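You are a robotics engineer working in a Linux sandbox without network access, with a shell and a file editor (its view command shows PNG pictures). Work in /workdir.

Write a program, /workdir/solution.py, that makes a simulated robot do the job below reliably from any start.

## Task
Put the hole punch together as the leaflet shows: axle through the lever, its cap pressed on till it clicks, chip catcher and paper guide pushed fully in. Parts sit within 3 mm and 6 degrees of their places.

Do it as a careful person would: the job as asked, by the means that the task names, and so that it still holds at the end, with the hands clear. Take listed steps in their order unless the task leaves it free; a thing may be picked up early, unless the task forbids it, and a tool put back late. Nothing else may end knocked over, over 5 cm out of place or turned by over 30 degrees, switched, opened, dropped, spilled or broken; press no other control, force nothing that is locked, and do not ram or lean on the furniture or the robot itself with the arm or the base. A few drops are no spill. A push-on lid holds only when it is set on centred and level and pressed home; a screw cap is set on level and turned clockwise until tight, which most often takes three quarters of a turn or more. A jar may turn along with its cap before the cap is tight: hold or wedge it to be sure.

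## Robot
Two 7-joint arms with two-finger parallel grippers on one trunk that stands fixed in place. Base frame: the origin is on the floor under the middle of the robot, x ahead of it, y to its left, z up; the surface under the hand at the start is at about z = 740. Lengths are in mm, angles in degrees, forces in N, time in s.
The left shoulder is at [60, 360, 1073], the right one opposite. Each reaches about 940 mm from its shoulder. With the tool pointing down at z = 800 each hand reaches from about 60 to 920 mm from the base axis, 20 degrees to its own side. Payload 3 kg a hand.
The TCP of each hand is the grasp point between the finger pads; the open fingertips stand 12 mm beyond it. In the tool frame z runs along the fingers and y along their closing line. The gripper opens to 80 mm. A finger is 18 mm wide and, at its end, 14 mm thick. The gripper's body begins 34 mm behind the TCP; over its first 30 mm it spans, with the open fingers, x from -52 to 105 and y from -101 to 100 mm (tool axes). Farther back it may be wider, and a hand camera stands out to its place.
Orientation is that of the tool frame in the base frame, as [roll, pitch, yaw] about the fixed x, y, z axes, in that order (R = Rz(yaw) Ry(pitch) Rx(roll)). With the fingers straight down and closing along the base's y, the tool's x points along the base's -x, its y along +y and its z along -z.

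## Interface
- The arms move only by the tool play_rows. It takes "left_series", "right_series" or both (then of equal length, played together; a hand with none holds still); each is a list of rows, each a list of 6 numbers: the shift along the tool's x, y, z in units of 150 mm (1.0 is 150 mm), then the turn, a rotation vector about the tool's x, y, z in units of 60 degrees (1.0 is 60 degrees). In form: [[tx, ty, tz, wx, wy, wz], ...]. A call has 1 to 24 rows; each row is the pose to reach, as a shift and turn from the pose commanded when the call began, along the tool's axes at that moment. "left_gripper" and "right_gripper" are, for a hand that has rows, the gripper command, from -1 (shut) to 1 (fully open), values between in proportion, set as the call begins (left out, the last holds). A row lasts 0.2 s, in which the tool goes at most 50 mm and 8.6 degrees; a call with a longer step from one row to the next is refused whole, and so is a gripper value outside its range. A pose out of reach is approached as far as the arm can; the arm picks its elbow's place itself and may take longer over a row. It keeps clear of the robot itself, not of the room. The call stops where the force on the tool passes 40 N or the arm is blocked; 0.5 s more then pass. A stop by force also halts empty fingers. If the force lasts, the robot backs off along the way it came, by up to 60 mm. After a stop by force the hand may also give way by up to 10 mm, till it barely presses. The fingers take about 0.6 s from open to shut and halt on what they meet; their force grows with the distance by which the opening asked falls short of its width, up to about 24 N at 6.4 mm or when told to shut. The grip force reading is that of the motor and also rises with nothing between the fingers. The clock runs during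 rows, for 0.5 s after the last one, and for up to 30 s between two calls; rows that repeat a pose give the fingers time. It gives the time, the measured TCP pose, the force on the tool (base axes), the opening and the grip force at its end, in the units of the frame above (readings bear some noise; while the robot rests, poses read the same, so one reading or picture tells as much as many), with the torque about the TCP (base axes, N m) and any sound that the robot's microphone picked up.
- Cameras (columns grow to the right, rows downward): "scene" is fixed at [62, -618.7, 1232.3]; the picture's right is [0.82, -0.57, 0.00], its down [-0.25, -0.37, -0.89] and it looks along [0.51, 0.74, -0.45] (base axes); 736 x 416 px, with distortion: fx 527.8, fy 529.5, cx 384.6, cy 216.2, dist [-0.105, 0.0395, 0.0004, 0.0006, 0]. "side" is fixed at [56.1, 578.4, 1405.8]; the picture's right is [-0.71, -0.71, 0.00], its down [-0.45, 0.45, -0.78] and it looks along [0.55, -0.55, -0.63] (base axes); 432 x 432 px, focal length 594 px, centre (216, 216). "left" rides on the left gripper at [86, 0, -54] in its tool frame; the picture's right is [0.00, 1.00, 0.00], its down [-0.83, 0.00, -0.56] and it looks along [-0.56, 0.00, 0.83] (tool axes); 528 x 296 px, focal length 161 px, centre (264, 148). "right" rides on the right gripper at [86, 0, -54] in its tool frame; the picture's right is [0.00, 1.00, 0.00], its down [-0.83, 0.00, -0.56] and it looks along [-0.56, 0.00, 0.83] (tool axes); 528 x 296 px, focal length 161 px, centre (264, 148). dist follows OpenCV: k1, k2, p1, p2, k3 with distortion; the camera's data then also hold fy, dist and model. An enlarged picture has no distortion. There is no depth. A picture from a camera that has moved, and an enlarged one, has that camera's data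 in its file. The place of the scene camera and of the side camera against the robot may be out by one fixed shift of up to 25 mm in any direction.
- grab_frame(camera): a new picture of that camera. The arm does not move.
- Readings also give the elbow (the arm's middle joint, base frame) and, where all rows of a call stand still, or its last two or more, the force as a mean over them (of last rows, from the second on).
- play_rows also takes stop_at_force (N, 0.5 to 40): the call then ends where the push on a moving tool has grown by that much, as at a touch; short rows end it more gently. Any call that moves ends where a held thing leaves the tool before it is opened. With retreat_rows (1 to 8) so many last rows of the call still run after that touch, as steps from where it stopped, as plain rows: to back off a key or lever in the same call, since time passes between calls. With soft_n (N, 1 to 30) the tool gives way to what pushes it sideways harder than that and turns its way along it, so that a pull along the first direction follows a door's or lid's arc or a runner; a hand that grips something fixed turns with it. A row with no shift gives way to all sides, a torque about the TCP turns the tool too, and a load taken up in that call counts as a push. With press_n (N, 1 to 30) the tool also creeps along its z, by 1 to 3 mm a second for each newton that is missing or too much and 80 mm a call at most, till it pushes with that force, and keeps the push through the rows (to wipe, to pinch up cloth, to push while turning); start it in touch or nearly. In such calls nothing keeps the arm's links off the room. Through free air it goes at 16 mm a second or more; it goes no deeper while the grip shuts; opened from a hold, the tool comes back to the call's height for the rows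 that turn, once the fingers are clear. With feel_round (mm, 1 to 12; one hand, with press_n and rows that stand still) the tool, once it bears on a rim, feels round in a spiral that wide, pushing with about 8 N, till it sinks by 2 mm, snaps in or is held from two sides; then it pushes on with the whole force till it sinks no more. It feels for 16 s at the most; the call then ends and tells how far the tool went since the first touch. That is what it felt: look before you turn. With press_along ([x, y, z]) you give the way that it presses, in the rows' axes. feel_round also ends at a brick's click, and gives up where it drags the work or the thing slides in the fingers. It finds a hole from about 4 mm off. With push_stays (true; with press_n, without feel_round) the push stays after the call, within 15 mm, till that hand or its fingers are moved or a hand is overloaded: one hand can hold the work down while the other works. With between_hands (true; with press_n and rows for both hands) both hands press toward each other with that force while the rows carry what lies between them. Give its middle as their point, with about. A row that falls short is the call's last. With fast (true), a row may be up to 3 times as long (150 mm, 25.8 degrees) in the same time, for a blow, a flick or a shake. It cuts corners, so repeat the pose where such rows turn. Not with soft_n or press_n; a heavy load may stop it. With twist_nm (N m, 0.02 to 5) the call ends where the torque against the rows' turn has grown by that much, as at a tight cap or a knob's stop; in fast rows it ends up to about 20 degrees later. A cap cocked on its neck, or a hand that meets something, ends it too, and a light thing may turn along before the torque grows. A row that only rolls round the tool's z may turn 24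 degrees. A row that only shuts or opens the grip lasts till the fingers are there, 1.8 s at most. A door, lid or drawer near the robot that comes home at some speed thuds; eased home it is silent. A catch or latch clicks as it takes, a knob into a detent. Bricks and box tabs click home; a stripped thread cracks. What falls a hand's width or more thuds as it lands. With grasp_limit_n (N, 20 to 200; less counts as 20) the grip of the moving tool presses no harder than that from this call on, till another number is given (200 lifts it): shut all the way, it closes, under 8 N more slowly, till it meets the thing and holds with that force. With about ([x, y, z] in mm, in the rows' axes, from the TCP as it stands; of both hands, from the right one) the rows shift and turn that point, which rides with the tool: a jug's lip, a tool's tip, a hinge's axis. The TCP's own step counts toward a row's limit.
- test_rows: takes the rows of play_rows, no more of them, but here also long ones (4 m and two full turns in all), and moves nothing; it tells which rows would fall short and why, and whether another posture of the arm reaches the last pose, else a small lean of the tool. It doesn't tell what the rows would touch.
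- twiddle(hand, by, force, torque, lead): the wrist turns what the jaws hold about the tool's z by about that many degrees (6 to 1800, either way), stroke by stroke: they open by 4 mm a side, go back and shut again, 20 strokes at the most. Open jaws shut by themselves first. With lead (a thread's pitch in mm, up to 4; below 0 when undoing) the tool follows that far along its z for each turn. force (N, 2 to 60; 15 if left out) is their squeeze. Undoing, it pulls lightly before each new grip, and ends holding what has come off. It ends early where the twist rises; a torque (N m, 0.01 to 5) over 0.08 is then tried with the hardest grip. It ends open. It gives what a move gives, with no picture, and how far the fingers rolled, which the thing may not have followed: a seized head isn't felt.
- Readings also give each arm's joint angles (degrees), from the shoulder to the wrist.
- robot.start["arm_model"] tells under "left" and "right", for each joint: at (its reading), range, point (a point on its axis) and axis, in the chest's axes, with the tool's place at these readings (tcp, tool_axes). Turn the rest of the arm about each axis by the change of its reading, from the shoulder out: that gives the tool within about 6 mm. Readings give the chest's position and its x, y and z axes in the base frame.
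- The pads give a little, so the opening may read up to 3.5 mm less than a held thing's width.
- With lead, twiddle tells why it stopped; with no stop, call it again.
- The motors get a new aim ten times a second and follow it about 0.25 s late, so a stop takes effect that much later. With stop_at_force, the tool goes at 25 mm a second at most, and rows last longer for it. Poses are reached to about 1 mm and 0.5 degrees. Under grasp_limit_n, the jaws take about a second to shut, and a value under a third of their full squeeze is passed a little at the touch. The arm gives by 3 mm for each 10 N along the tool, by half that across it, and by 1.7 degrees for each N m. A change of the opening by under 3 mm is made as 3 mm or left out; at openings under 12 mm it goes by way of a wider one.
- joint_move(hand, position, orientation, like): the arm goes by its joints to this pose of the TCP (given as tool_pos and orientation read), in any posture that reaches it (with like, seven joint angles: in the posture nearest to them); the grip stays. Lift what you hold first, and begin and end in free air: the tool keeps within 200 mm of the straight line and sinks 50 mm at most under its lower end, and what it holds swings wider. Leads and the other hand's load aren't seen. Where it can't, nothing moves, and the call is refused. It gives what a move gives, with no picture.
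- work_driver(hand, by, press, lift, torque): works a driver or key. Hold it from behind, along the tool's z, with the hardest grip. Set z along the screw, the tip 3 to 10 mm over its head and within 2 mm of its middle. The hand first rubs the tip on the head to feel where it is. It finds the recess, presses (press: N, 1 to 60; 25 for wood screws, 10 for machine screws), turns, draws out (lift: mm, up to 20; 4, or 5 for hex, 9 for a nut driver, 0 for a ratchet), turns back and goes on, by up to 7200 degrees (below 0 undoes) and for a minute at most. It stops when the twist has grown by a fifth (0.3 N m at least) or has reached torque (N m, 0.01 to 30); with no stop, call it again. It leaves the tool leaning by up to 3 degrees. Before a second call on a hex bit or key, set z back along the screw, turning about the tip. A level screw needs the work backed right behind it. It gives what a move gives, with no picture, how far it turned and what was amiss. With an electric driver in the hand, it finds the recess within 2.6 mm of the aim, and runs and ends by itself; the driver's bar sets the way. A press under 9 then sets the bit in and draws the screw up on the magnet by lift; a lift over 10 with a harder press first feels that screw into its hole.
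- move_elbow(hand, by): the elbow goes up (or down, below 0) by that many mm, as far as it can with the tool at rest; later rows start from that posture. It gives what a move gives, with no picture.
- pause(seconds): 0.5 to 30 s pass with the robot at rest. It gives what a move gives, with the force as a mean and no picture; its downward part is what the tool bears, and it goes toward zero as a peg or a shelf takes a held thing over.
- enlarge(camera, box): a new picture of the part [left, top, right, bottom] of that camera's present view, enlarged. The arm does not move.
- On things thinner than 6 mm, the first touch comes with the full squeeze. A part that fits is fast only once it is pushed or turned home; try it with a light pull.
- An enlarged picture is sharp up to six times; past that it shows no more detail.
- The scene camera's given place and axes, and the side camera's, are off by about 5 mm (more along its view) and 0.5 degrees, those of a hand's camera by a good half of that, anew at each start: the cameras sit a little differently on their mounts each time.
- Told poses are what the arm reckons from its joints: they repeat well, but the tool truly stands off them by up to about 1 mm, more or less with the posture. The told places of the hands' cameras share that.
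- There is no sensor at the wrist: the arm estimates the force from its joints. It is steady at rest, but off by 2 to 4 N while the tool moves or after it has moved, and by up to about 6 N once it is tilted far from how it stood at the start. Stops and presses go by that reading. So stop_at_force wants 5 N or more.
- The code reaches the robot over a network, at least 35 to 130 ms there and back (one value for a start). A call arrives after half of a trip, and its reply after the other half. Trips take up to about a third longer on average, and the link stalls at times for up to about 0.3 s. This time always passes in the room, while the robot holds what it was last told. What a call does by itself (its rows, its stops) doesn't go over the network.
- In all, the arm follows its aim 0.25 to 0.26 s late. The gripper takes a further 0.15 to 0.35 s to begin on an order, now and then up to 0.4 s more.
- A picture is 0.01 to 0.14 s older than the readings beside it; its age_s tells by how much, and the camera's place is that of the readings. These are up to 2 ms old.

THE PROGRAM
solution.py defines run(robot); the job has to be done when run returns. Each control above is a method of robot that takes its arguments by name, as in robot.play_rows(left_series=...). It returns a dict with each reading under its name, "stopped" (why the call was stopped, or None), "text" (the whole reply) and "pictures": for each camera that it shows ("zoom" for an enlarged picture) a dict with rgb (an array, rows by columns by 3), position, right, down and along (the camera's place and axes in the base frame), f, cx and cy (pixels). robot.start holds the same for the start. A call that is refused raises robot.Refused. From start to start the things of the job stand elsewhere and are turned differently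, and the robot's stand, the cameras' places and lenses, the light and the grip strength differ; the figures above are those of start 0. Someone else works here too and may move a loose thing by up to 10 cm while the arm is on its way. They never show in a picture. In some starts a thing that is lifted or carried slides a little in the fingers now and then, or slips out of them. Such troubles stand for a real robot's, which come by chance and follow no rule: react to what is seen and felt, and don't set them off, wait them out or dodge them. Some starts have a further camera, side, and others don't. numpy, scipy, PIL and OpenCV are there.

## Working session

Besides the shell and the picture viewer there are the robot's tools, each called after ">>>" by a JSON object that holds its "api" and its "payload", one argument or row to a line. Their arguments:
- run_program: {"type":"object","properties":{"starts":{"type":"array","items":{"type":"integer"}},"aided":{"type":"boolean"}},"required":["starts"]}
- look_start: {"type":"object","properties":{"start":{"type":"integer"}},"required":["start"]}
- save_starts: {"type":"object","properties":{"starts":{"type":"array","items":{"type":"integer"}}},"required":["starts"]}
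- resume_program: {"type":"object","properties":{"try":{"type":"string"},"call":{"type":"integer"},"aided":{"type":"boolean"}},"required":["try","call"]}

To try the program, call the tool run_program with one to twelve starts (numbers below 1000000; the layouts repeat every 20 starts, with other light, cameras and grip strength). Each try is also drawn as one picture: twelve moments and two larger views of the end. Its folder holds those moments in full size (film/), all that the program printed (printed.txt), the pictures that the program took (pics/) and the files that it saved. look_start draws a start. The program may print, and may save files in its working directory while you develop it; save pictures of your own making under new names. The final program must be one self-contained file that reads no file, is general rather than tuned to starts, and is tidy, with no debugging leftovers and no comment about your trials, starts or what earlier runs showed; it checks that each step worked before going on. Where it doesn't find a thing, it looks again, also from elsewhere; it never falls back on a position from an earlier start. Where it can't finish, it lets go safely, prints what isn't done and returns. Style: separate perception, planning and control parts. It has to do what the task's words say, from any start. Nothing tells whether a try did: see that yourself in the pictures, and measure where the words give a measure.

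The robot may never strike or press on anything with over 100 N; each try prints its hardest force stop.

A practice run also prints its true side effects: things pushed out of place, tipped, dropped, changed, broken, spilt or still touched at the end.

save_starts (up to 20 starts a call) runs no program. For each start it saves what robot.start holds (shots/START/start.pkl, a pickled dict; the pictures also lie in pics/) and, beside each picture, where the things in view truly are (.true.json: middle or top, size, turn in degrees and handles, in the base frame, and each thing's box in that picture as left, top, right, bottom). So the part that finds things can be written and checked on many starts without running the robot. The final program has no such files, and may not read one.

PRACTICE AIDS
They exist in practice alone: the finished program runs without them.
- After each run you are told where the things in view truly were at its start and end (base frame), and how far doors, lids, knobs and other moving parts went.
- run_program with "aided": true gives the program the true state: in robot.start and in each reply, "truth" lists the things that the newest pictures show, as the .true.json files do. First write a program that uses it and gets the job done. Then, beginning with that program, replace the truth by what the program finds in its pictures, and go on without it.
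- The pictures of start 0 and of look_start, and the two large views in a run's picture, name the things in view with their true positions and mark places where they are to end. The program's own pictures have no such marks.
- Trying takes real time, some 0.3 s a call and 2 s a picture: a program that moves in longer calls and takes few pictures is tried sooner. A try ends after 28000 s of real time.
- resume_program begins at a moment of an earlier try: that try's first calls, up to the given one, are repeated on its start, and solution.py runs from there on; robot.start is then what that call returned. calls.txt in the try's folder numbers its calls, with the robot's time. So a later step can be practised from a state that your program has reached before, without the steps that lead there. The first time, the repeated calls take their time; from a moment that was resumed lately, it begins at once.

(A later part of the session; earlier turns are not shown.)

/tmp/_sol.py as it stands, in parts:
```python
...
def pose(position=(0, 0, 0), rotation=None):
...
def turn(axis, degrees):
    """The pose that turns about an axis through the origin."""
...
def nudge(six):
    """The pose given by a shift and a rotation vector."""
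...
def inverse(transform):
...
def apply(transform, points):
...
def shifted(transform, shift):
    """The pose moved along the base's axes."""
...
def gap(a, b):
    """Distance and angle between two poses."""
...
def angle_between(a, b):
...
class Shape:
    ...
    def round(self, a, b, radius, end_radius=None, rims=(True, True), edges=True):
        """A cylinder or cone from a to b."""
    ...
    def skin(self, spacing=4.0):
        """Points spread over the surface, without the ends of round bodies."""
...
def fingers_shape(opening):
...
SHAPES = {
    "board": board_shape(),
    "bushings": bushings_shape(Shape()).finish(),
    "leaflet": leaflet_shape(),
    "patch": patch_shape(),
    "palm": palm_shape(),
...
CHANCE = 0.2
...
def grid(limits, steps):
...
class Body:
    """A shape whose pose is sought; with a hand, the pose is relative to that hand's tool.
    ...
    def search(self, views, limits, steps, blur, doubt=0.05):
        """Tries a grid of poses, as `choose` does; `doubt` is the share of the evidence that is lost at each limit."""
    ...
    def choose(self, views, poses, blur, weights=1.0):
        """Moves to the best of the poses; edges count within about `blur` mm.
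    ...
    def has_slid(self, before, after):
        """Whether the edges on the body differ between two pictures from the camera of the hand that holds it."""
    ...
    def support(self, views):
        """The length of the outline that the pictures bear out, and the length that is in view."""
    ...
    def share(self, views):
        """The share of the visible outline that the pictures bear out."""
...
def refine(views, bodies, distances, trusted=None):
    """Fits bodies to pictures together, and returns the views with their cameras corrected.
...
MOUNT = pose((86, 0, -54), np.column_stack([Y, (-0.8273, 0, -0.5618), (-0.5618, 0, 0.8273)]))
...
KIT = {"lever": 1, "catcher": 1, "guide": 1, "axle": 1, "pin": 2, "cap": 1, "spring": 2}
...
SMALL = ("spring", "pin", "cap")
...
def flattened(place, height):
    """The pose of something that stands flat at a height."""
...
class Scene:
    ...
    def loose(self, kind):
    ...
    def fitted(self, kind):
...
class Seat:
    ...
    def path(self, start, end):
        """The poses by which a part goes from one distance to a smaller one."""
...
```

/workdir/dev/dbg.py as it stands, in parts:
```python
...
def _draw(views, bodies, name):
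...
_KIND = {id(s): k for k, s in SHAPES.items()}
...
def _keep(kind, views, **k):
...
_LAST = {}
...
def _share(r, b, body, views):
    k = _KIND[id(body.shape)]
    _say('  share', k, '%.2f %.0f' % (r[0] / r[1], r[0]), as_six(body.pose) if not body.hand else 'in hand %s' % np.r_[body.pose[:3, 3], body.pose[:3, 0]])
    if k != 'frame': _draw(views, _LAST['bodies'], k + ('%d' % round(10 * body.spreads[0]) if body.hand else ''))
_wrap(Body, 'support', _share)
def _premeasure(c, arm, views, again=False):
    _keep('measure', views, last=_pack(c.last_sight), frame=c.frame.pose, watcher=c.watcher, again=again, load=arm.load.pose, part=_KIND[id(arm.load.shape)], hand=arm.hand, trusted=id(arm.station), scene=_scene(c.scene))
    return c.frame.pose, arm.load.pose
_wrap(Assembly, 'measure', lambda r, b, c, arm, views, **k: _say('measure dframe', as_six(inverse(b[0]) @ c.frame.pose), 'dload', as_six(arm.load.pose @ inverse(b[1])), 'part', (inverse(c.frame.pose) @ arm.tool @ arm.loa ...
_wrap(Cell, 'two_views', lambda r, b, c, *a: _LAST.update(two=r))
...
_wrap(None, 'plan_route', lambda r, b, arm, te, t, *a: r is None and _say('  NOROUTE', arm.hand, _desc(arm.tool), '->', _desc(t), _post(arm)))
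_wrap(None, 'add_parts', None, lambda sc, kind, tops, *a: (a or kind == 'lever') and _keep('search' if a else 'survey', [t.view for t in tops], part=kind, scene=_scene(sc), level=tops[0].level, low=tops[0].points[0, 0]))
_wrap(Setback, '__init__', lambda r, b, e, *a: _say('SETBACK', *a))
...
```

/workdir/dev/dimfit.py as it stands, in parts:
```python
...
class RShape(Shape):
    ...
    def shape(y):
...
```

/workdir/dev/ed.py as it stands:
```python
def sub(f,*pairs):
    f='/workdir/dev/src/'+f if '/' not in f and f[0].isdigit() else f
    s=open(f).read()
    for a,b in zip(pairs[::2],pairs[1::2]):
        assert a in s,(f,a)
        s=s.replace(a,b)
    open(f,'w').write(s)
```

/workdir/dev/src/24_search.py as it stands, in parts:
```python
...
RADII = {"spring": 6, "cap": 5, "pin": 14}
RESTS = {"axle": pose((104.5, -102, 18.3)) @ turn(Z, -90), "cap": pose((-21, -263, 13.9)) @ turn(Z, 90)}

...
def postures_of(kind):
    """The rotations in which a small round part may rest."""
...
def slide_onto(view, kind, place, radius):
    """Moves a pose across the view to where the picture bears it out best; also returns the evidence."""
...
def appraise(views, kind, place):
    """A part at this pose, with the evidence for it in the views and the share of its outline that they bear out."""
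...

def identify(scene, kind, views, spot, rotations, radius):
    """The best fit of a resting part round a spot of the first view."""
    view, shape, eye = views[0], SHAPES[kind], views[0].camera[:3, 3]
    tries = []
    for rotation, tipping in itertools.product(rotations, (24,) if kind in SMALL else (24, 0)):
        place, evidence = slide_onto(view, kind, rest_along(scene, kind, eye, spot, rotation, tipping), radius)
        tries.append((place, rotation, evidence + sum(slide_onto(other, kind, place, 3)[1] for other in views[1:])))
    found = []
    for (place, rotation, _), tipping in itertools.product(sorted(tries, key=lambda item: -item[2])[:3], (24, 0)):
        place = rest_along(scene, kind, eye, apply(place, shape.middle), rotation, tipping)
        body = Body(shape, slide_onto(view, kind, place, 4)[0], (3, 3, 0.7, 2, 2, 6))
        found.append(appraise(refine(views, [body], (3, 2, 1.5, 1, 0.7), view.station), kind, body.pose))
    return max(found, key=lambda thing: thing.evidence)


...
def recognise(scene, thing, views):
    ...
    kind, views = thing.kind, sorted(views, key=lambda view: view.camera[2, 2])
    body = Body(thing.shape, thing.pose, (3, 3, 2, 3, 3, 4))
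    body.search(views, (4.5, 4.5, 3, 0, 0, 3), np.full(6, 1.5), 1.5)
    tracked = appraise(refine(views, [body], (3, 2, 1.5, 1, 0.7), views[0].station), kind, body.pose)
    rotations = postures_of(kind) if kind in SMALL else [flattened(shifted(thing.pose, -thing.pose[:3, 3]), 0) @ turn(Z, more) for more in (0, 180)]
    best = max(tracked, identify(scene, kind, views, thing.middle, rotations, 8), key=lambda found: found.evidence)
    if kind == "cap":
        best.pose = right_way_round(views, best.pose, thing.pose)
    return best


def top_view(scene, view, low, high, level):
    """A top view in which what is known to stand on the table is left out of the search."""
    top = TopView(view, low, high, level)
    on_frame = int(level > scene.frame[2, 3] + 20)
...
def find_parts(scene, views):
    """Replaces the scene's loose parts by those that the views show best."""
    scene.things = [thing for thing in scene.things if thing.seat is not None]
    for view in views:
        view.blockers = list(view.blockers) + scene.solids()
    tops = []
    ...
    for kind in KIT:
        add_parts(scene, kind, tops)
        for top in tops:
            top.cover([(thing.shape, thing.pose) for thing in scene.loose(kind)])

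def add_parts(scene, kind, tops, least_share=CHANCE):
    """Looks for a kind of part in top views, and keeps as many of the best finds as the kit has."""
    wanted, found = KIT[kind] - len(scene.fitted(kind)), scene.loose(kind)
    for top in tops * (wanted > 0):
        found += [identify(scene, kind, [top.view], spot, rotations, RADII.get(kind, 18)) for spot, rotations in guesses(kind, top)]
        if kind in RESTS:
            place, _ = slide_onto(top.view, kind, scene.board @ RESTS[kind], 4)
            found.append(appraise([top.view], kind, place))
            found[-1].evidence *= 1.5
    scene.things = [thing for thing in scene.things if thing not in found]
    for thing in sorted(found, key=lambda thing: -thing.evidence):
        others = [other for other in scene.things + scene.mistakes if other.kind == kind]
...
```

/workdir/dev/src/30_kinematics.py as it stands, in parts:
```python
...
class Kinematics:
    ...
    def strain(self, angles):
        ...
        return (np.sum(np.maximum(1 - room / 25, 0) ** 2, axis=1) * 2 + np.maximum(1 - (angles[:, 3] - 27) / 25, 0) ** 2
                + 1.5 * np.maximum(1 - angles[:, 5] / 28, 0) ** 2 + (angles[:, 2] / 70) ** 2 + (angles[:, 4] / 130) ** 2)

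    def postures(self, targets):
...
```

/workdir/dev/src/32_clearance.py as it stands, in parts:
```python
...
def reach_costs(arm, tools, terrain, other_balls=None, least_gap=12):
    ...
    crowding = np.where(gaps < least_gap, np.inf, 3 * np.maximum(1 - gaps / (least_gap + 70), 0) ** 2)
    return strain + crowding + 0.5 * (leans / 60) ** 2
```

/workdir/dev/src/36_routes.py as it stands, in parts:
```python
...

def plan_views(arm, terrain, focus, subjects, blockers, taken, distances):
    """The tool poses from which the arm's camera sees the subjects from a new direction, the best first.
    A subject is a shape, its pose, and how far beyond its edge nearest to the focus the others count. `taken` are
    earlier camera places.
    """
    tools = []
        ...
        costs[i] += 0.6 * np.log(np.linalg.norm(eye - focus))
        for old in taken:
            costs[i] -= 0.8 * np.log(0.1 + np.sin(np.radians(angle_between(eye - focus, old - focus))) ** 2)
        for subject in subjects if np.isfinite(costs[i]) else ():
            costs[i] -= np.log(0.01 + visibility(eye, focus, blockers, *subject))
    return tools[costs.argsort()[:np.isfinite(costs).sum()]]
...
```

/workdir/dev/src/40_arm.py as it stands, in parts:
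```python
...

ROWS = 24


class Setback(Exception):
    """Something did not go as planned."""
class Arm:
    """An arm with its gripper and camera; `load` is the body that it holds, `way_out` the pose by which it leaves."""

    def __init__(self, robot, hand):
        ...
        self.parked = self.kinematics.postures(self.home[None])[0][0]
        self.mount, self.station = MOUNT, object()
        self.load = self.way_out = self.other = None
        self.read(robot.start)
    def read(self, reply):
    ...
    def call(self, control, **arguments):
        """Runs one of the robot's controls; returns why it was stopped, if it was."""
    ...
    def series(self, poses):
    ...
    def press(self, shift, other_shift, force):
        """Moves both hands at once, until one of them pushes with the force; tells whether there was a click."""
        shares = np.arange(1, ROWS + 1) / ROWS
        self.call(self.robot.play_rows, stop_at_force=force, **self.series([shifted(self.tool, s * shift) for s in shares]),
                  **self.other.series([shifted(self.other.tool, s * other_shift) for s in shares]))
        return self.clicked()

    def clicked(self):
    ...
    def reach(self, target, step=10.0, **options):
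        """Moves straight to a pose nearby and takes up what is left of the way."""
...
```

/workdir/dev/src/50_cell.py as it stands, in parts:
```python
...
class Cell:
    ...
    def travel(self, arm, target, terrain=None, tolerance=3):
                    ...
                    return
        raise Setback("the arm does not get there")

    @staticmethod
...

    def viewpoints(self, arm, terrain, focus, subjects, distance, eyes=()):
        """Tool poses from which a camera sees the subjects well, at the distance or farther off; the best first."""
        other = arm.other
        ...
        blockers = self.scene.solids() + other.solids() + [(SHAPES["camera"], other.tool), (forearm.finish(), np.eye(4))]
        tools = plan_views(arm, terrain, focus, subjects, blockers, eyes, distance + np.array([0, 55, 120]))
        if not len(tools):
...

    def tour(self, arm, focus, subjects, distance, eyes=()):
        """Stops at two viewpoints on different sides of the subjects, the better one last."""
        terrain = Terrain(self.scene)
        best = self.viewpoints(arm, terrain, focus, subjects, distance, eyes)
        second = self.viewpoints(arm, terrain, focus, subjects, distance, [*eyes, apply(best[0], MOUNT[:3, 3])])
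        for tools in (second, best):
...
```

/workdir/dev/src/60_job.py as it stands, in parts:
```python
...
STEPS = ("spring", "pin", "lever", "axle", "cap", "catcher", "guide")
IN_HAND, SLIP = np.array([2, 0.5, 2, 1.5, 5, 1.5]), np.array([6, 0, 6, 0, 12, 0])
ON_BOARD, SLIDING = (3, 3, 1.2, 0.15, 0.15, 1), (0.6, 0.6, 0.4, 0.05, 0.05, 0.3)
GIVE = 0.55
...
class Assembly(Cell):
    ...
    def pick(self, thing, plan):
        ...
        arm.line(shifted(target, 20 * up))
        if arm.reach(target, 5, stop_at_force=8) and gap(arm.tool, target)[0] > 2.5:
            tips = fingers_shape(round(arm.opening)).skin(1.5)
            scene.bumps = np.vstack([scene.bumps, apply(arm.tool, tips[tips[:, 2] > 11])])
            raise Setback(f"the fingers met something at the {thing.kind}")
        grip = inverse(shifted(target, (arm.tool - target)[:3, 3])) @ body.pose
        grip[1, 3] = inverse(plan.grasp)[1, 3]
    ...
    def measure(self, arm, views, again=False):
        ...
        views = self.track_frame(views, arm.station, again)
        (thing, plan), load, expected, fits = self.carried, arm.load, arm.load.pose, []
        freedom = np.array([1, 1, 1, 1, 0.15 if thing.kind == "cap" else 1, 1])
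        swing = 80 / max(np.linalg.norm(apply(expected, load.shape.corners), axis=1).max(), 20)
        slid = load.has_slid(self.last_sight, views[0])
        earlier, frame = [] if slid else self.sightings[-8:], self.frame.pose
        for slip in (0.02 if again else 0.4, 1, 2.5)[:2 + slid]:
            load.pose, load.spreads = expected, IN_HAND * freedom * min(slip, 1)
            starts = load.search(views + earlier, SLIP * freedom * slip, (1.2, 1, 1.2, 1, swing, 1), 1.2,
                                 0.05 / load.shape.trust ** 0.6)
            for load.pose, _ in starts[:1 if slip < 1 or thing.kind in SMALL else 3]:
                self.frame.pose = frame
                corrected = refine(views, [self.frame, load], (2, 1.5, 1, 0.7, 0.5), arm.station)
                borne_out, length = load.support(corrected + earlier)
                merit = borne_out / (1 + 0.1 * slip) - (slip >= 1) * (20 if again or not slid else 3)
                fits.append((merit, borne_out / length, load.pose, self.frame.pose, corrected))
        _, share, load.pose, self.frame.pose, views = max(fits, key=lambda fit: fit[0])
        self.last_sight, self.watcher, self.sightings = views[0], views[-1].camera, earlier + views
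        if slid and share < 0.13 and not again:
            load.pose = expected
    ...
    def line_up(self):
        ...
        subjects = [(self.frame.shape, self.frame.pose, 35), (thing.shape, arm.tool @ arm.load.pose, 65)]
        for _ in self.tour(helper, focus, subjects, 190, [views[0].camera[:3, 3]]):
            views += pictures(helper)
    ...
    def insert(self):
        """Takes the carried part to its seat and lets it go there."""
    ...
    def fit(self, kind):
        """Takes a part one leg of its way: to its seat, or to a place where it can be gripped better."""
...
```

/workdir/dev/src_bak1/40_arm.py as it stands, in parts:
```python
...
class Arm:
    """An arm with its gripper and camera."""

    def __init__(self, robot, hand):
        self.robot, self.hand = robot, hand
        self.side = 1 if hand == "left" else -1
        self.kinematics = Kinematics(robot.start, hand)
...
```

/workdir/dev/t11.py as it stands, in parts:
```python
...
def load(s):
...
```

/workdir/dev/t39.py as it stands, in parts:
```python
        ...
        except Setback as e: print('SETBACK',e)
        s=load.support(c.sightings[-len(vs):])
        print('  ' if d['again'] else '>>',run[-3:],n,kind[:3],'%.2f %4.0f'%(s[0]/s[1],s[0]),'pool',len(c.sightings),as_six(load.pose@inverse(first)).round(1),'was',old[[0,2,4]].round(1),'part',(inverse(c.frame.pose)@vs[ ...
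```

View /tmp/m.png

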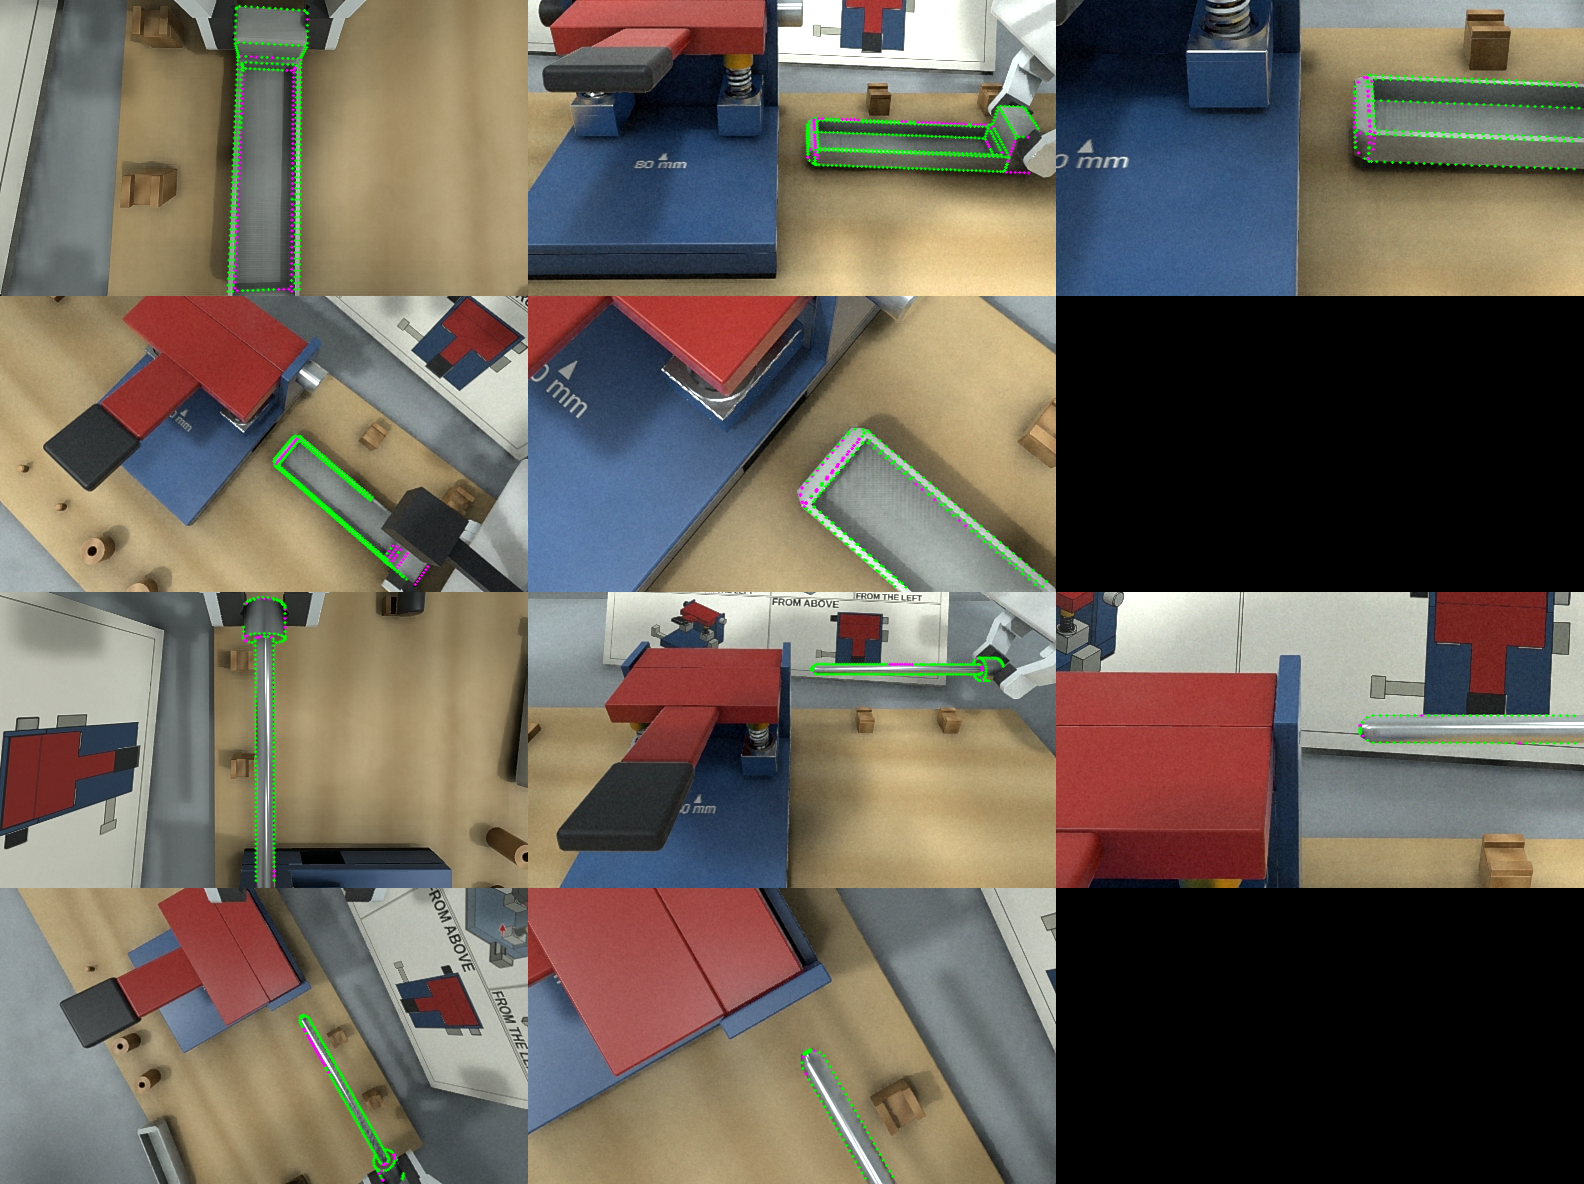

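```bash
cd /workdir/dev; export OMP_NUM_THREADS=1 OPENBLAS_NUM_THREADS=1; cat > /tmp/e2.py <<'E'
import sys; sys.path.insert(0,'/workdir/dev')
from ed import sub
s=open('/workdir/dev/src/60_job.py').read()
a=s.index("        (thing, plan), load, expected, fits = self.carried");b=s.index("        if slid and share < 0.13")
s=s[:a]+'''        (thing, plan), load, expected, fits = self.carried, arm.load, arm.load.pose, []
        slid = load.has_slid(self.last_sight, views[0])
        earlier, frame = [] if slid else self.sightings, self.frame.pose
        for slip in (0.02 if again else 0.4, 1, 2.5)[:2 + slid]:
            for load.pose, load.spreads in grip_guesses(thing.kind, load, expected, views, slip, not again):
                self.frame.pose = frame
                corrected = refine(views, [self.frame, load], (2, 1.5, 1, 0.7, 0.5), arm.station)
                borne_out, length = load.support(corrected)
                merit = (borne_out + 0.35 * length * load.share(earlier)) / (1 + 0.1 * slip)
                merit -= (slip >= 1) * (20 if again or not slid else 3)
                fits.append((merit, borne_out / length, load.pose, self.frame.pose, corrected))
        _, share, load.pose, self.frame.pose, views = max(fits, key=lambda fit: fit[0])
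        self.last_sight, self.watcher = views[0], views[-1].camera
        self.sightings = earlier if again and not slid else views
'''+s[b:]
s=s.replace("IN_HAND, SLIP = np.array([2, 0.5, 2, 1.5, 5, 1.5]), np.array([6, 0, 6, 0, 12, 0])\n","")
open('/workdir/dev/src/60_job.py','w').write(s)
sub('24_search.py','''RESTS = {''','''IN_HAND, SLIP, ASKEW = np.array([(2, 0.5, 2, 1.5, 5, 1.5), (6, 0, 6, 0, 12, 0), (0, 1, 0, 5, 0, 3)])
RESTS = {''','''def top_view(scene''','''def grip_guesses(kind, load, expected, views, slip, askew):
    """Poses in the hand, with their spreads, that are worth a closer fit; the first view is that hand's own.

    The part may have slid and swung between the pads by `slip` times the usual, and a large one may sit askew.
    """
    freedom = np.array([1, 1, 1, 1, 0.15 if kind == "cap" else 1, 1])
    swing = 80 / max(np.linalg.norm(apply(expected, load.shape.corners), axis=1).max(), 20)
    bodies = [Body(load.shape, expected, None, load.hand) for _ in range(1 + (askew and kind not in SMALL))]
    for body in bodies[1:]:
        body.search(views[:1], ASKEW, np.full(6, 0.5), 0.8)
    for body in bodies:
        found = body.search(views, SLIP * freedom * slip, (1.2, 1, 1.2, 1, swing, 1), 1.2, 0.05 / load.shape.trust ** 0.6)
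        for place, _ in found[:1 if kind in SMALL else 3]:
            yield place, IN_HAND * freedom * min(slip, 1)


def top_view(scene''',
'''    body = Body(thing.shape, thing.pose, (3, 3, 2, 3, 3, 4))
    body.search(views, (4.5, 4.5, 3, 0, 0, 3), np.full(6, 1.5), 1.5)
    tracked = appraise(refine(views, [body], (3, 2, 1.5, 1, 0.7), views[0].station), kind, body.pose)
    rotations = postures_of(kind) if kind in SMALL else [flattened(shifted(thing.pose, -thing.pose[:3, 3]), 0) @ turn(Z, more) for more in (0, 180)]
    best = max(tracked, identify(scene, kind, views, thing.middle, rotations, 8), key=lambda found: found.evidence)
    if kind == "cap":
''','''    heading = flattened(shifted(thing.pose, -thing.pose[:3, 3]), 0)
    rotations = postures_of(kind) if kind in SMALL else [heading, heading @ turn(Z, 180)]
    body = Body(thing.shape, thing.pose, (3, 3, 2, 3, 3, 4))
    body.search(views, (4.5, 4.5, 3, 0, 0, 3), np.full(6, 1.5), 1.5)
    found = [identify(scene, kind, views, thing.middle, rotations, 8), closer_fit(views, kind, body.pose)]
    for limits, steps in SHAKES * (kind not in SMALL):
        body.pose, middle = max(found, key=EVIDENCE).pose, pose(thing.shape.middle)
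        poses = np.array([body.pose @ middle @ nudge(six) @ inverse(middle) for six in grid(limits, steps)])
        found += [closer_fit(views, kind, place) for place, _ in body.choose(views, poses, 1.5)]
    best = max(found, key=EVIDENCE)
    if kind == "cap":
''','''def identify(scene''','''def closer_fit(views, kind, place, spreads=(3, 3, 2, 3, 3, 4)):
    body = Body(SHAPES[kind], place, spreads)
    return appraise(refine(views, [body], (3, 2, 1.5, 1, 0.7), views[0].station), kind, body.pose)


def identify(scene''','''    view, shape, eye = views[0], SHAPES[kind], views[0].camera[:3, 3]
    tries''','''    view, shape, eye = views[0], SHAPES[kind], views[0].camera[:3, 3]
    tries''','''        body = Body(shape, slide_onto(view, kind, place, 4)[0], (3, 3, 0.7, 2, 2, 6))
        found.append(appraise(refine(views, [body], (3, 2, 1.5, 1, 0.7), view.station), kind, body.pose))
    return max(found, key=lambda thing: thing.evidence)
''','''        found.append(closer_fit(views, kind, slide_onto(view, kind, place, 4)[0], (3, 3, 0.7, 2, 2, 6)))
    return max(found, key=EVIDENCE)
''','''RESTS = {''','''SHAKES = [((36, 4.5, 3, 0, 0, 2), (1.5, 1.5, 3, 1, 1, 1)), ((0, 4.5, 6, 20, 10, 0), (1, 1.5, 1.5, 5, 1.25, 1))]
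EVIDENCE = operator.attrgetter("evidence")
RESTS = {''','''    scene.things = [thing for thing in scene.things if thing.seat is not None]
    for view in views:
        view.blockers''','''    before = [thing for thing in scene.things if thing.seat is None]
    scene.things = [thing for thing in scene.things if thing.seat is not None]
    for view in views:
        view.blockers''','''        add_parts(scene, kind, tops)
''','''        add_parts(scene, kind, tops, CHANCE, [thing.pose for thing in before if thing.kind == kind])
''','''def add_parts(scene, kind, tops, least_share=CHANCE):
    """Looks for a kind of part in top views, and keeps as many of the best finds as the kit has."""
    wanted, found = KIT[kind] - len(scene.fitted(kind)), scene.loose(kind)
''','''def add_parts(scene, kind, tops, least_share, likely=()):
    """Looks for a kind of part in top views and at its likely poses, and keeps as many of the best finds as the kit has."""
    wanted, found = KIT[kind] - len(scene.fitted(kind)), scene.loose(kind)
    likely = [*likely, scene.board @ RESTS[kind]] if kind in RESTS else likely
''','''        if kind in RESTS:
            place, _ = slide_onto(top.view, kind, scene.board @ RESTS[kind], 4)
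            found.append(appraise([top.view], kind, place))
''','''        for place in likely:
            found.append(appraise([top.view], kind, slide_onto(top.view, kind, place, 4)[0]))
''','''    for thing in sorted(found, key=lambda thing: -thing.evidence):''','''    for thing in sorted(found, key=EVIDENCE, reverse=True):''')
sub('36_routes.py','''def plan_views(arm, terrain, focus, subjects, blockers, taken, distances):''','''def plan_views(arm, terrain, focus, subjects, blockers, taken, way, distances):''',
'''    earlier camera places.
''','''    earlier camera places; a direction counts little as new where it differs along the way only.
''','''        for old in taken:
            costs[i] -= 0.8 * np.log(0.1 + np.sin(np.radians(angle_between(eye - focus, old - focus))) ** 2)
''','''        for old in taken:
            sights = (np.array([eye, old]) - focus) @ (np.eye(3) - 0.8 * np.outer(way, way))
            costs[i] -= 0.8 * np.log(0.06 + np.sin(np.radians(angle_between(*sights))) ** 2)
''')
sub('50_cell.py','''focus, subjects, distance, eyes=()):
        """Tool poses''','''focus, subjects, distance, eyes=(), way=np.zeros(3)):
        """Tool poses''','blockers, eyes, distance +','blockers, eyes, way, distance +',
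'''    def tour(self, arm, focus, subjects, distance, eyes=()):''','''    def tour(self, arm, focus, subjects, distance, eyes=(), way=np.zeros(3)):''',
'''subjects, distance, eyes)
        second = self.viewpoints(arm, terrain, focus, subjects, distance, [*eyes, apply(best[0], MOUNT[:3, 3])])''',
'''subjects, distance, eyes, way)
        second = self.viewpoints(arm, terrain, focus, subjects, distance, [*eyes, apply(best[0], MOUNT[:3, 3])], way)''',
'''                    return
        raise Setback("the arm does not get there")''','''                    return
        arm.shunned.append(target)
        raise Setback("the arm does not get there")''')
sub('60_job.py','''190, [views[0].camera[:3, 3]]):''','''190, [views[0].camera[:3, 3]], self.frame.pose[:3, :3] @ seat.way):''',
'''        if arm.reach(target, 5, stop_at_force=8) and gap(arm.tool, target)[0] > 2.5:
            tips = fingers_shape(round(arm.opening)).skin(1.5)
            scene.bumps = np.vstack([scene.bumps, apply(arm.tool, tips[tips[:, 2] > 11])])
            raise Setback(f"the fingers met something at the {thing.kind}")
''','''        stopped = arm.reach(target, 5, stop_at_force=8)
        if gap(arm.tool, target)[0] > 2.5:
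            if stopped:
                tips = fingers_shape(round(arm.opening)).skin(1.5)
                scene.bumps = np.vstack([scene.bumps, apply(arm.tool, tips[tips[:, 2] > 11])])
            else:
                arm.shunned.append(target)
            raise Setback(f"the fingers do not get down to the {thing.kind}")
''')
sub('40_arm.py','''        self.mount, self.station = MOUNT, object()
''','''        self.mount, self.station, self.shunned = MOUNT, object(), []
''','''    """An arm with its gripper and camera; `load` is the body that it holds, `way_out` the pose by which it leaves."""
''','''    """An arm with its gripper and camera.

    `load` is the body that it holds, `way_out` the pose by which it leaves, and `shunned` are poses that it did not reach.
    """
''','''        shares = np.arange(1, ROWS + 1) / ROWS
        self.call(self.robot.play_rows, stop_at_force=force, **self.series([shifted(self.tool, s * shift) for s in shares]),
                  **self.other.series([shifted(self.other.tool, s * other_shift) for s in shares]))
        return self.clicked()
''','''        def move(shares, shifts, **options):
            for arm, offset in zip((self, self.other), shifts):
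                options |= arm.series([shifted(arm.tool, share * offset) for share in shares])
            return self.call(self.robot.play_rows, **options)

        stopped = move(np.arange(1, ROWS + 1) / ROWS, (shift, other_shift), stop_at_force=force)
        clicked = self.clicked()
        if not stopped:
            move((0.5, 1), (RELIEF * self.force, RELIEF * self.other.force))
        return clicked or self.clicked()
''','''ROWS = 24
''','''ROWS = 24
RELIEF = 0.12
''')
sub('32_clearance.py','''    return strain + crowding + 0.5 * (leans / 60) ** 2''','''    for old in arm.shunned:
        strain = strain + 5 * np.exp(-np.sum(((tools - old)[:, :3] / (0.5, 0.5, 0.5, 80)) ** 2, axis=(1, 2)))
    return strain + crowding + 0.5 * (leans / 60) ** 2''')
sub('30_kinematics.py','''(angles[:, 4] / 130) ** 2)''','''(angles[:, 4] / 130) ** 2
                + np.maximum(np.abs(angles[:, 4]) / 20 - 5, 0) ** 2)''')
sub('dbg.py',"lambda sc, kind, tops, *a: (a or kind == 'lever') and _keep('search' if a else 'survey'","lambda sc, kind, tops, *a: (len(a) < 2 or kind == 'lever') and _keep('search' if len(a) < 2 else 'survey'",
"""    k = _KIND[id(body.shape)]
""","""    k = _KIND[id(body.shape)]
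    if views is not _LAST['views'] or body.hand: return
""","""'part', (inverse(c.frame.pose) @ arm.tool @ arm.load.pose)[:3, [3, 0]].T.ravel()), _premeasure)""",
"""'part', (inverse(c.frame.pose) @ arm.tool @ arm.load.pose)[:3, [3, 0]].T.ravel(), _posed(c, arm, views)), _premeasure)""",
"""def _premeasure(""","""def _posed(c, arm, views):
    vs = c.sightings if c.sightings[0] is c.last_sight else [c.last_sight] + [copy.copy(v) for v in views[1:]]
    if vs is not c.sightings:
        for v in vs[1:]: v.camera = c.watcher
    _draw(vs, [c.frame, arm.load], _KIND[id(arm.load.shape)])
    return '%.2f' % arm.load.share(vs)
def _premeasure(""")
E
python3 /tmp/e2.py; sed -i 's/s=load.support(c.sightings\[-len(vs):\])/s=load.support([c.last_sight] if d["again"] else c.sightings)/' t39.py; (timeout 570 python3 t39.py '023*' axle,guide > /tmp/a.txt 2>&1 &  timeout 570 python3 t39.py '023*' catcher > /tmp/b.txt 2>&1; wait); cat /tmp/a.txt /tmp/b.txt | sed 's/  */ /g'
```

```text
>> 116 355 axl 0.37 355 pool 5 [ 2.8 -0. -1.3 0. -0.2 0. ] was [-0. 0. 0.] part [ 58.4 -82.9 81.3] 4s
 116 364 axl 0.39 73 pool 5 [ 2.8 -0. -1.3 0. -0.2 0. ] was [ 1.6 -1.3 -0. ] part [ 57.8 -67.1 80.2] 1s
 116 373 axl 0.43 81 pool 5 [ 2.8 -0. -1.3 0. -0.2 0. ] was [-2.2 0.7 -0.8] part [ 56.9 -50. 78.2] 1s
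>> 116 683 gui 0.44 666 pool 5 [ 0.8 0.1 0.2 1.5 -3.2 0.7] was [0. 0. 0.] part [-41.3 78.8 -3.9] 4s
 116 692 gui 0.45 167 pool 5 [ 0.8 0.1 0.2 1.5 -3.2 0.7] was [-0.6 1.5 -0.7] part [-41.5 66.9 -0.4] 1s
 116 701 gui 0.48 171 pool 5 [ 0.8 0.1 0.2 1.4 -3.2 0.7] was [-0.6 1.5 -0.7] part [-42.5 47.8 -0.1] 1s
>> 119 423 axl 0.33 362 pool 5 [ 2.9 -0.3 -2.7 -1.1 0.1 1.4] was [-0. 0. 0.] part [ 61.1 -83.8 80.4] 4s
 119 429 axl 0.37 57 pool 5 [ 2.9 -0.3 -2.7 -1.1 0.1 1.4] was [ 2.5 -2.9 0.1] part [ 57.6 -66.1 79.4] 1s
 119 436 axl 0.35 53 pool 5 [ 2.9 -0.3 -2.7 -1.1 0.1 1.4] was [ 2.5 -2.9 0.1] part [ 56.7 -45.5 78.6] 1s
>> 119 615 gui 0.33 542 pool 5 [ 1.5 -0. -2.5 -0.6 0.7 0.6] was [-0. 0. 0.] part [-43.7 81.7 3.8] 4s
 119 624 gui 0.31 47 pool 5 [ 1.4 -0. -2.5 -0.6 0.7 0.6] was [ 1.4 -2.5 0.7] part [-43. 66.9 4.8] 1s
 119 633 gui 0.30 35 pool 5 [ 1.4 -0. -2.5 -0.6 0.7 0.6] was [ 1.4 -2.5 0.7] part [-42.9 48.2 4.3] 1s
>> 120 382 axl 0.39 478 pool 5 [ 1.1 -0.7 -1.8 -4.5 0.7 -0.7] was [-0. -0. 0.] part [ 54.8 -80.2 79.1] 4s
 120 391 axl 0.34 61 pool 5 [ 1.1 -0.7 -1.8 -4.5 0.7 -0.7] was [ 0.6 -1.8 0.7] part [ 57. -66.3 79.3] 1s
 120 400 axl 0.31 55 pool 5 [ 1.1 -0.7 -1.8 -4.5 0.8 -0.7] was [-2.1 -0.6 1.1] part [ 57.2 -48.4 81.1] 1s
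>> 120 411 axl 0.39 483 pool 5 [ 1.1 -0.2 -2. -4. 1.4 -0.4] was [ 2.5 -3.1 3.2] part [ 57.2 -76.2 83.2] 4s
 120 418 axl 0.33 58 pool 5 [ 1.1 -0.2 -2. -4. 1.4 -0.4] was [ 0.9 -2.2 1.4] part [ 57. -66.3 78.6] 1s
 120 427 axl 0.11 16 pool 5 [ 1.1 -0.2 -2. -4. 1.4 -0.4] was [-1.8 -6.8 6.5] part [ 49.9 -54.8 86.1] 1s
>> 120 438 axl 0.40 448 pool 5 [ 2.1 -0.1 -2.2 -2. 2.4 1.1] was [ 1. -1.3 -1.8] part [ 60.4 -83. 69.1] 4s
 120 444 axl 0.30 54 pool 5 [ 2.1 -0.1 -2.2 -2. 2.4 1.1] was [ 0.2 -2.2 6.7] part [ 61.2 -67.9 89.4] 1s
>> 122 359 axl 0.34 456 pool 5 [ 0. 0.1 -1.1 0.1 -0.4 -0.2] was [0. 0. 0.] part [ 57.3 -78.1 80.1] 3s
 122 366 axl 0.42 129 pool 5 [ 0. 0.1 -1.1 0.1 -0.4 -0.2] was [ 0.5 -0.6 -0.3] part [ 57.9 -66.3 79.3] 1s
 122 375 axl 0.43 130 pool 5 [ 0. 0.1 -1.1 0.1 -0.4 -0.2] was [ 0.5 -0.6 -0.3] part [ 57.3 -45. 78.7] 1s
>> 122 596 gui 0.29 622 pool 5 [ 0.2 0.5 0.6 1.2 -2.2 0.7] was [-0. 0. 0.] part [-42.2 79.7 -0.4] 4s
 122 605 gui 0.37 156 pool 5 [ 0.7 0.5 0.7 1. -3.9 0.8] was [ 0.1 1. -2.2] part [-43.5 68.3 2.3] 1s
 122 614 gui 0.39 133 pool 5 [ 0.7 0.5 0.7 1. -4. 0.8] was [ 0.6 0.7 -3.8] part [-42.5 48. 3.9] 1s
>> 116 483 cat 0.17 505 pool 5 [ 4.3 -0.2 -3.3 -0.3 -9.6 -0.2] was [-0. 0. 0.] part [ 10.7 -83.4 29. ] 18s
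>> 116 577 cat 0.36 1166 pool 5 [-0.9 0. 1.1 1.6 -0. -0.2] was [ 0. -0. 0.] part [ 14.6 -79.9 2.5] 4s
 116 586 cat 0.29 147 pool 5 [-0.9 0. 1.1 1.6 -0. -0.2] was [ 0. -0.2 0.7] part [ 15.4 -64.2 5.5] 1s
>> 116 599 cat 0.35 1190 pool 5 [-1.8 0.1 0.6 1.4 0.3 -0.1] was [ 0. -0.2 0.7] part [ 14.6 -78.3 4.2] 5s
 116 606 cat 0.28 142 pool 5 [-1.8 0.1 0.6 1.4 0.3 -0.1] was [-0.9 0.1 0.7] part [ 13.4 -64.6 4.9] 1s
 116 613 cat 0.24 80 pool 5 [-1.8 0.1 0.6 1.4 0.3 -0.1] was [-0.9 0.1 0.6] part [ 14.9 -46.6 5. ] 1s
>> 119 525 cat 0.39 1393 pool 5 [ 0.7 -0. -0.7 0.3 -0.8 -0.1] was [-0. -0. 0.] part [ 14. -79.4 0.7] 4s
 119 534 cat 0.51 424 pool 5 [ 0.7 -0. -0.7 0.3 -0.7 -0.1] was [ 0.7 -0.7 -0.8] part [ 15.3 -65.2 4.2] 1s
 119 543 cat 0.50 410 pool 5 [ 0.7 -0. -0.7 0.3 -0.7 -0.1] was [ 0.7 -0.7 -0.7] part [ 14.5 -46.9 4.4] 1s
>> 122 477 cat 0.37 1450 pool 5 [-0.6 0.3 1.7 -3.8 2.4 -0.8] was [0. 0. 0.] part [ 17.6 -78.9 6.6] 4s
 122 486 cat 0.52 454 pool 5 [-0.6 0.3 1.7 -3.8 2.3 -0.9] was [-1. 2.1 3.4] part [ 17.7 -66.1 1.7] 1s
>> 122 501 cat 0.38 1408 pool 5 [-0.9 0.1 2.2 -2.1 9.1 0.1] was [1.8 1.5 8.9] part [ 17.4 -81.2 1.5] 5s
 122 510 cat 0.51 407 pool 5 [-0.9 0.1 2.2 -2.1 9.1 0.1] was [-1.4 2.6 9.4] part [ 15.4 -65.5 5.2] 1s
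 122 519 cat 0.51 408 pool 5 [-0.9 0.1 2.2 -2.1 9.1 0.1] was [-1.4 2.6 9.5] part [ 14.9 -46. 4.3] 1s
```

```bash
cd /workdir/dev; export OMP_NUM_THREADS=1 OPENBLAS_NUM_THREADS=1; python3 t40.py 023_start116 v683 2 > /tmp/a.txt; cp /tmp/m.png /tmp/m2.png; python3 t40.py 023_start116 v483 12;echo; cat /tmp/a.txt; python3 -c "
import cv2,numpy as np
cv2.imwrite('/tmp/m.png',np.vstack([cv2.imread('/tmp/m.png'),cv2.imread('/tmp/m2.png')]))"; ./tf 023_start116 455 600 | cut -c1-170
```

```text
494 [  5.2   0.2  -2.   -0.5 -10.   -0.1]
473 [ -0.7  -0.   -0.9  -0.7 -11.8   0.1]
461 [ 0.6 -0.3 -3.6 -0.2 -9.   1.1]
451 [ -2.    0.2  -0.5  -0.3 -14.5   0.6]
447 [-0.8 -0.5  0.5 -0.2 -6.   0.8]
442 [ -0.8  -0.1   1.2   1.2 -14.8   1.2]
434 [  0.8   0.2   0.6  -0.9 -12.8   0.2]
426 [ 0.9 -0.3  0.1 -0.7 -5.6  1. ]
411 [ -0.1  -0.6   1.4  -2.2 -11.9   0.4]
406 [-0.9  0.1  1.2  1.1 -8.8  0.8]
390 [  0.5  -0.3  -5.1  -1.  -10.9  -1. ]
388 [-0.2 -0.6  0.7 -1.3 -8.   0.5]

655 [-0.6  0.   1.5  0.5 -0.7  0.3]
654 [-1.1 -0.   1.3  0.5 -0.6  0.3]
654 [-0.8 -0.2  1.5  0.4 -0.7  0.3]
651 [-1.1  0.2  1.5  0.9 -1.   0.5]
650 [-0.6 -0.3  1.6  0.2 -0.6  0.2]
647 [-0.1  0.   1.1  0.3 -0.9  0.1]
645 [-0.6  0.6  1.1  0.2 -0.9  0. ]
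644 [-0.1  0.2  1.   0.  -1.  -0.1]
639 [-0.4  0.5  1.1  0.2 -1.  -0. ]
638 [-0.6 -0.1  1.9  0.7 -0.5  0.5]
637 [-0.5  0.1  1.1  0.9 -2.7  0.3]
636 [-0.3  0.4  0.8  0.  -2.9 -0.4]
[456|1141] MISS left [0.02 -2.25 -1.55 0.1 0.3 -0.] [-1.3 0.4 -1.8] q[-9 -23 1 136 -8 80 -31] d[-1 0 0] gap 595
[461|1157] plan catcher right 1.9 [489 -245 762] lean0@62 yaw-34 -> [696 -73 774] lean0@91 yaw91 g[123. 0. 21.] short 45
[470|1177] shut right 30.7 28.2
[478|1204] call left {} stopped: None ['left hand out of reach, approached as far as the arm can: row 4 (row 4: the arm would meet the other arm; short by 7.0 mm and 4.0 
[478|1204] MISS left [83.43 128.98 31.07 -0.37 -44.41 74.16] [-0.7 0.3 -1.8] q[8 18 22 128 -31 12 46] d[15 -15 11] gap 53
[483|1233] measure dframe [3.3 3.46 0.21 0.03 -0.02 -0.14] dload [4.35 -0.23 -3.3 -0.37 -9.58 -0.21] part [11.42 -83.51 29.26 0. -0.99 -0.17]
[490|1276] straighten right q[37 -31 -39 136 -24 85 -15] d[-41 -16 16] gap 607
[509|1312] survey [680.07 39.92 748.22 0. 0. 1.15] catcher[424 102 754] 0.44 guide[536 298 762] 0.54
[521|1356] plan catcher right 1.4 [382 62 757] lean0@154 yaw45 -> [697 -73 769] lean0@91 yaw91 g[123. 0. 16.] short 45
[525|1366] SETBACK the catcher is no longer there
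[544|1401] survey [680.54 40.03 748.22 0. 0. 1.12] catcher[429 172 753] 0.40 guide[536 298 762] 0.54
[556|1448] plan catcher right 1.3 [386 134 757] lean1@121 yaw43 -> [697 -73 769] lean0@91 yaw91 g[123. 0. 16.] short 45
[559|1457] MISS right [2.06 0.08 2.43 -0.07 0.26 -0.01] [-1.3 -2.2 0.2] q[33 36 22 117 -24 32 30] d[22 -25 17] gap 179
[567|1472] shut right 30.7 29.1
[577|1500] measure dframe [-0.26 2.69 0.97 -0.05 -0.05 -0.13] dload [0.04 0.03 -0.18 1.29 0.73 -0.12] part [14.93 -81.12 1.54 0. -1. 0.01]
[586|1513] measure dframe [0.12 -0.72 -0.04 -0.02 0. 0.] dload [-0. 0. -0. 0. -0.05 -0.] part [15.72 -64.81 4.88 -0. -1. -0.]
[590|1521] call right {'stop_at_force': 8} stopped: stopped in row 5 ( [] [697.5 -136.3 770.] F [-0.1 -2.6 -1.6] Fo [-0.6 1.4 -1.2] w 30.7
[590|1521] NOT IN
[599|1548] measure dframe [-0.09 1.99 0.82 -0.1 -0.14 0.24] dload [-0.89 0.02 0.32 0.07 -0.01 -0.03] part [14.69 -79.24 3.86 -0.01 -1. -0.01]
```

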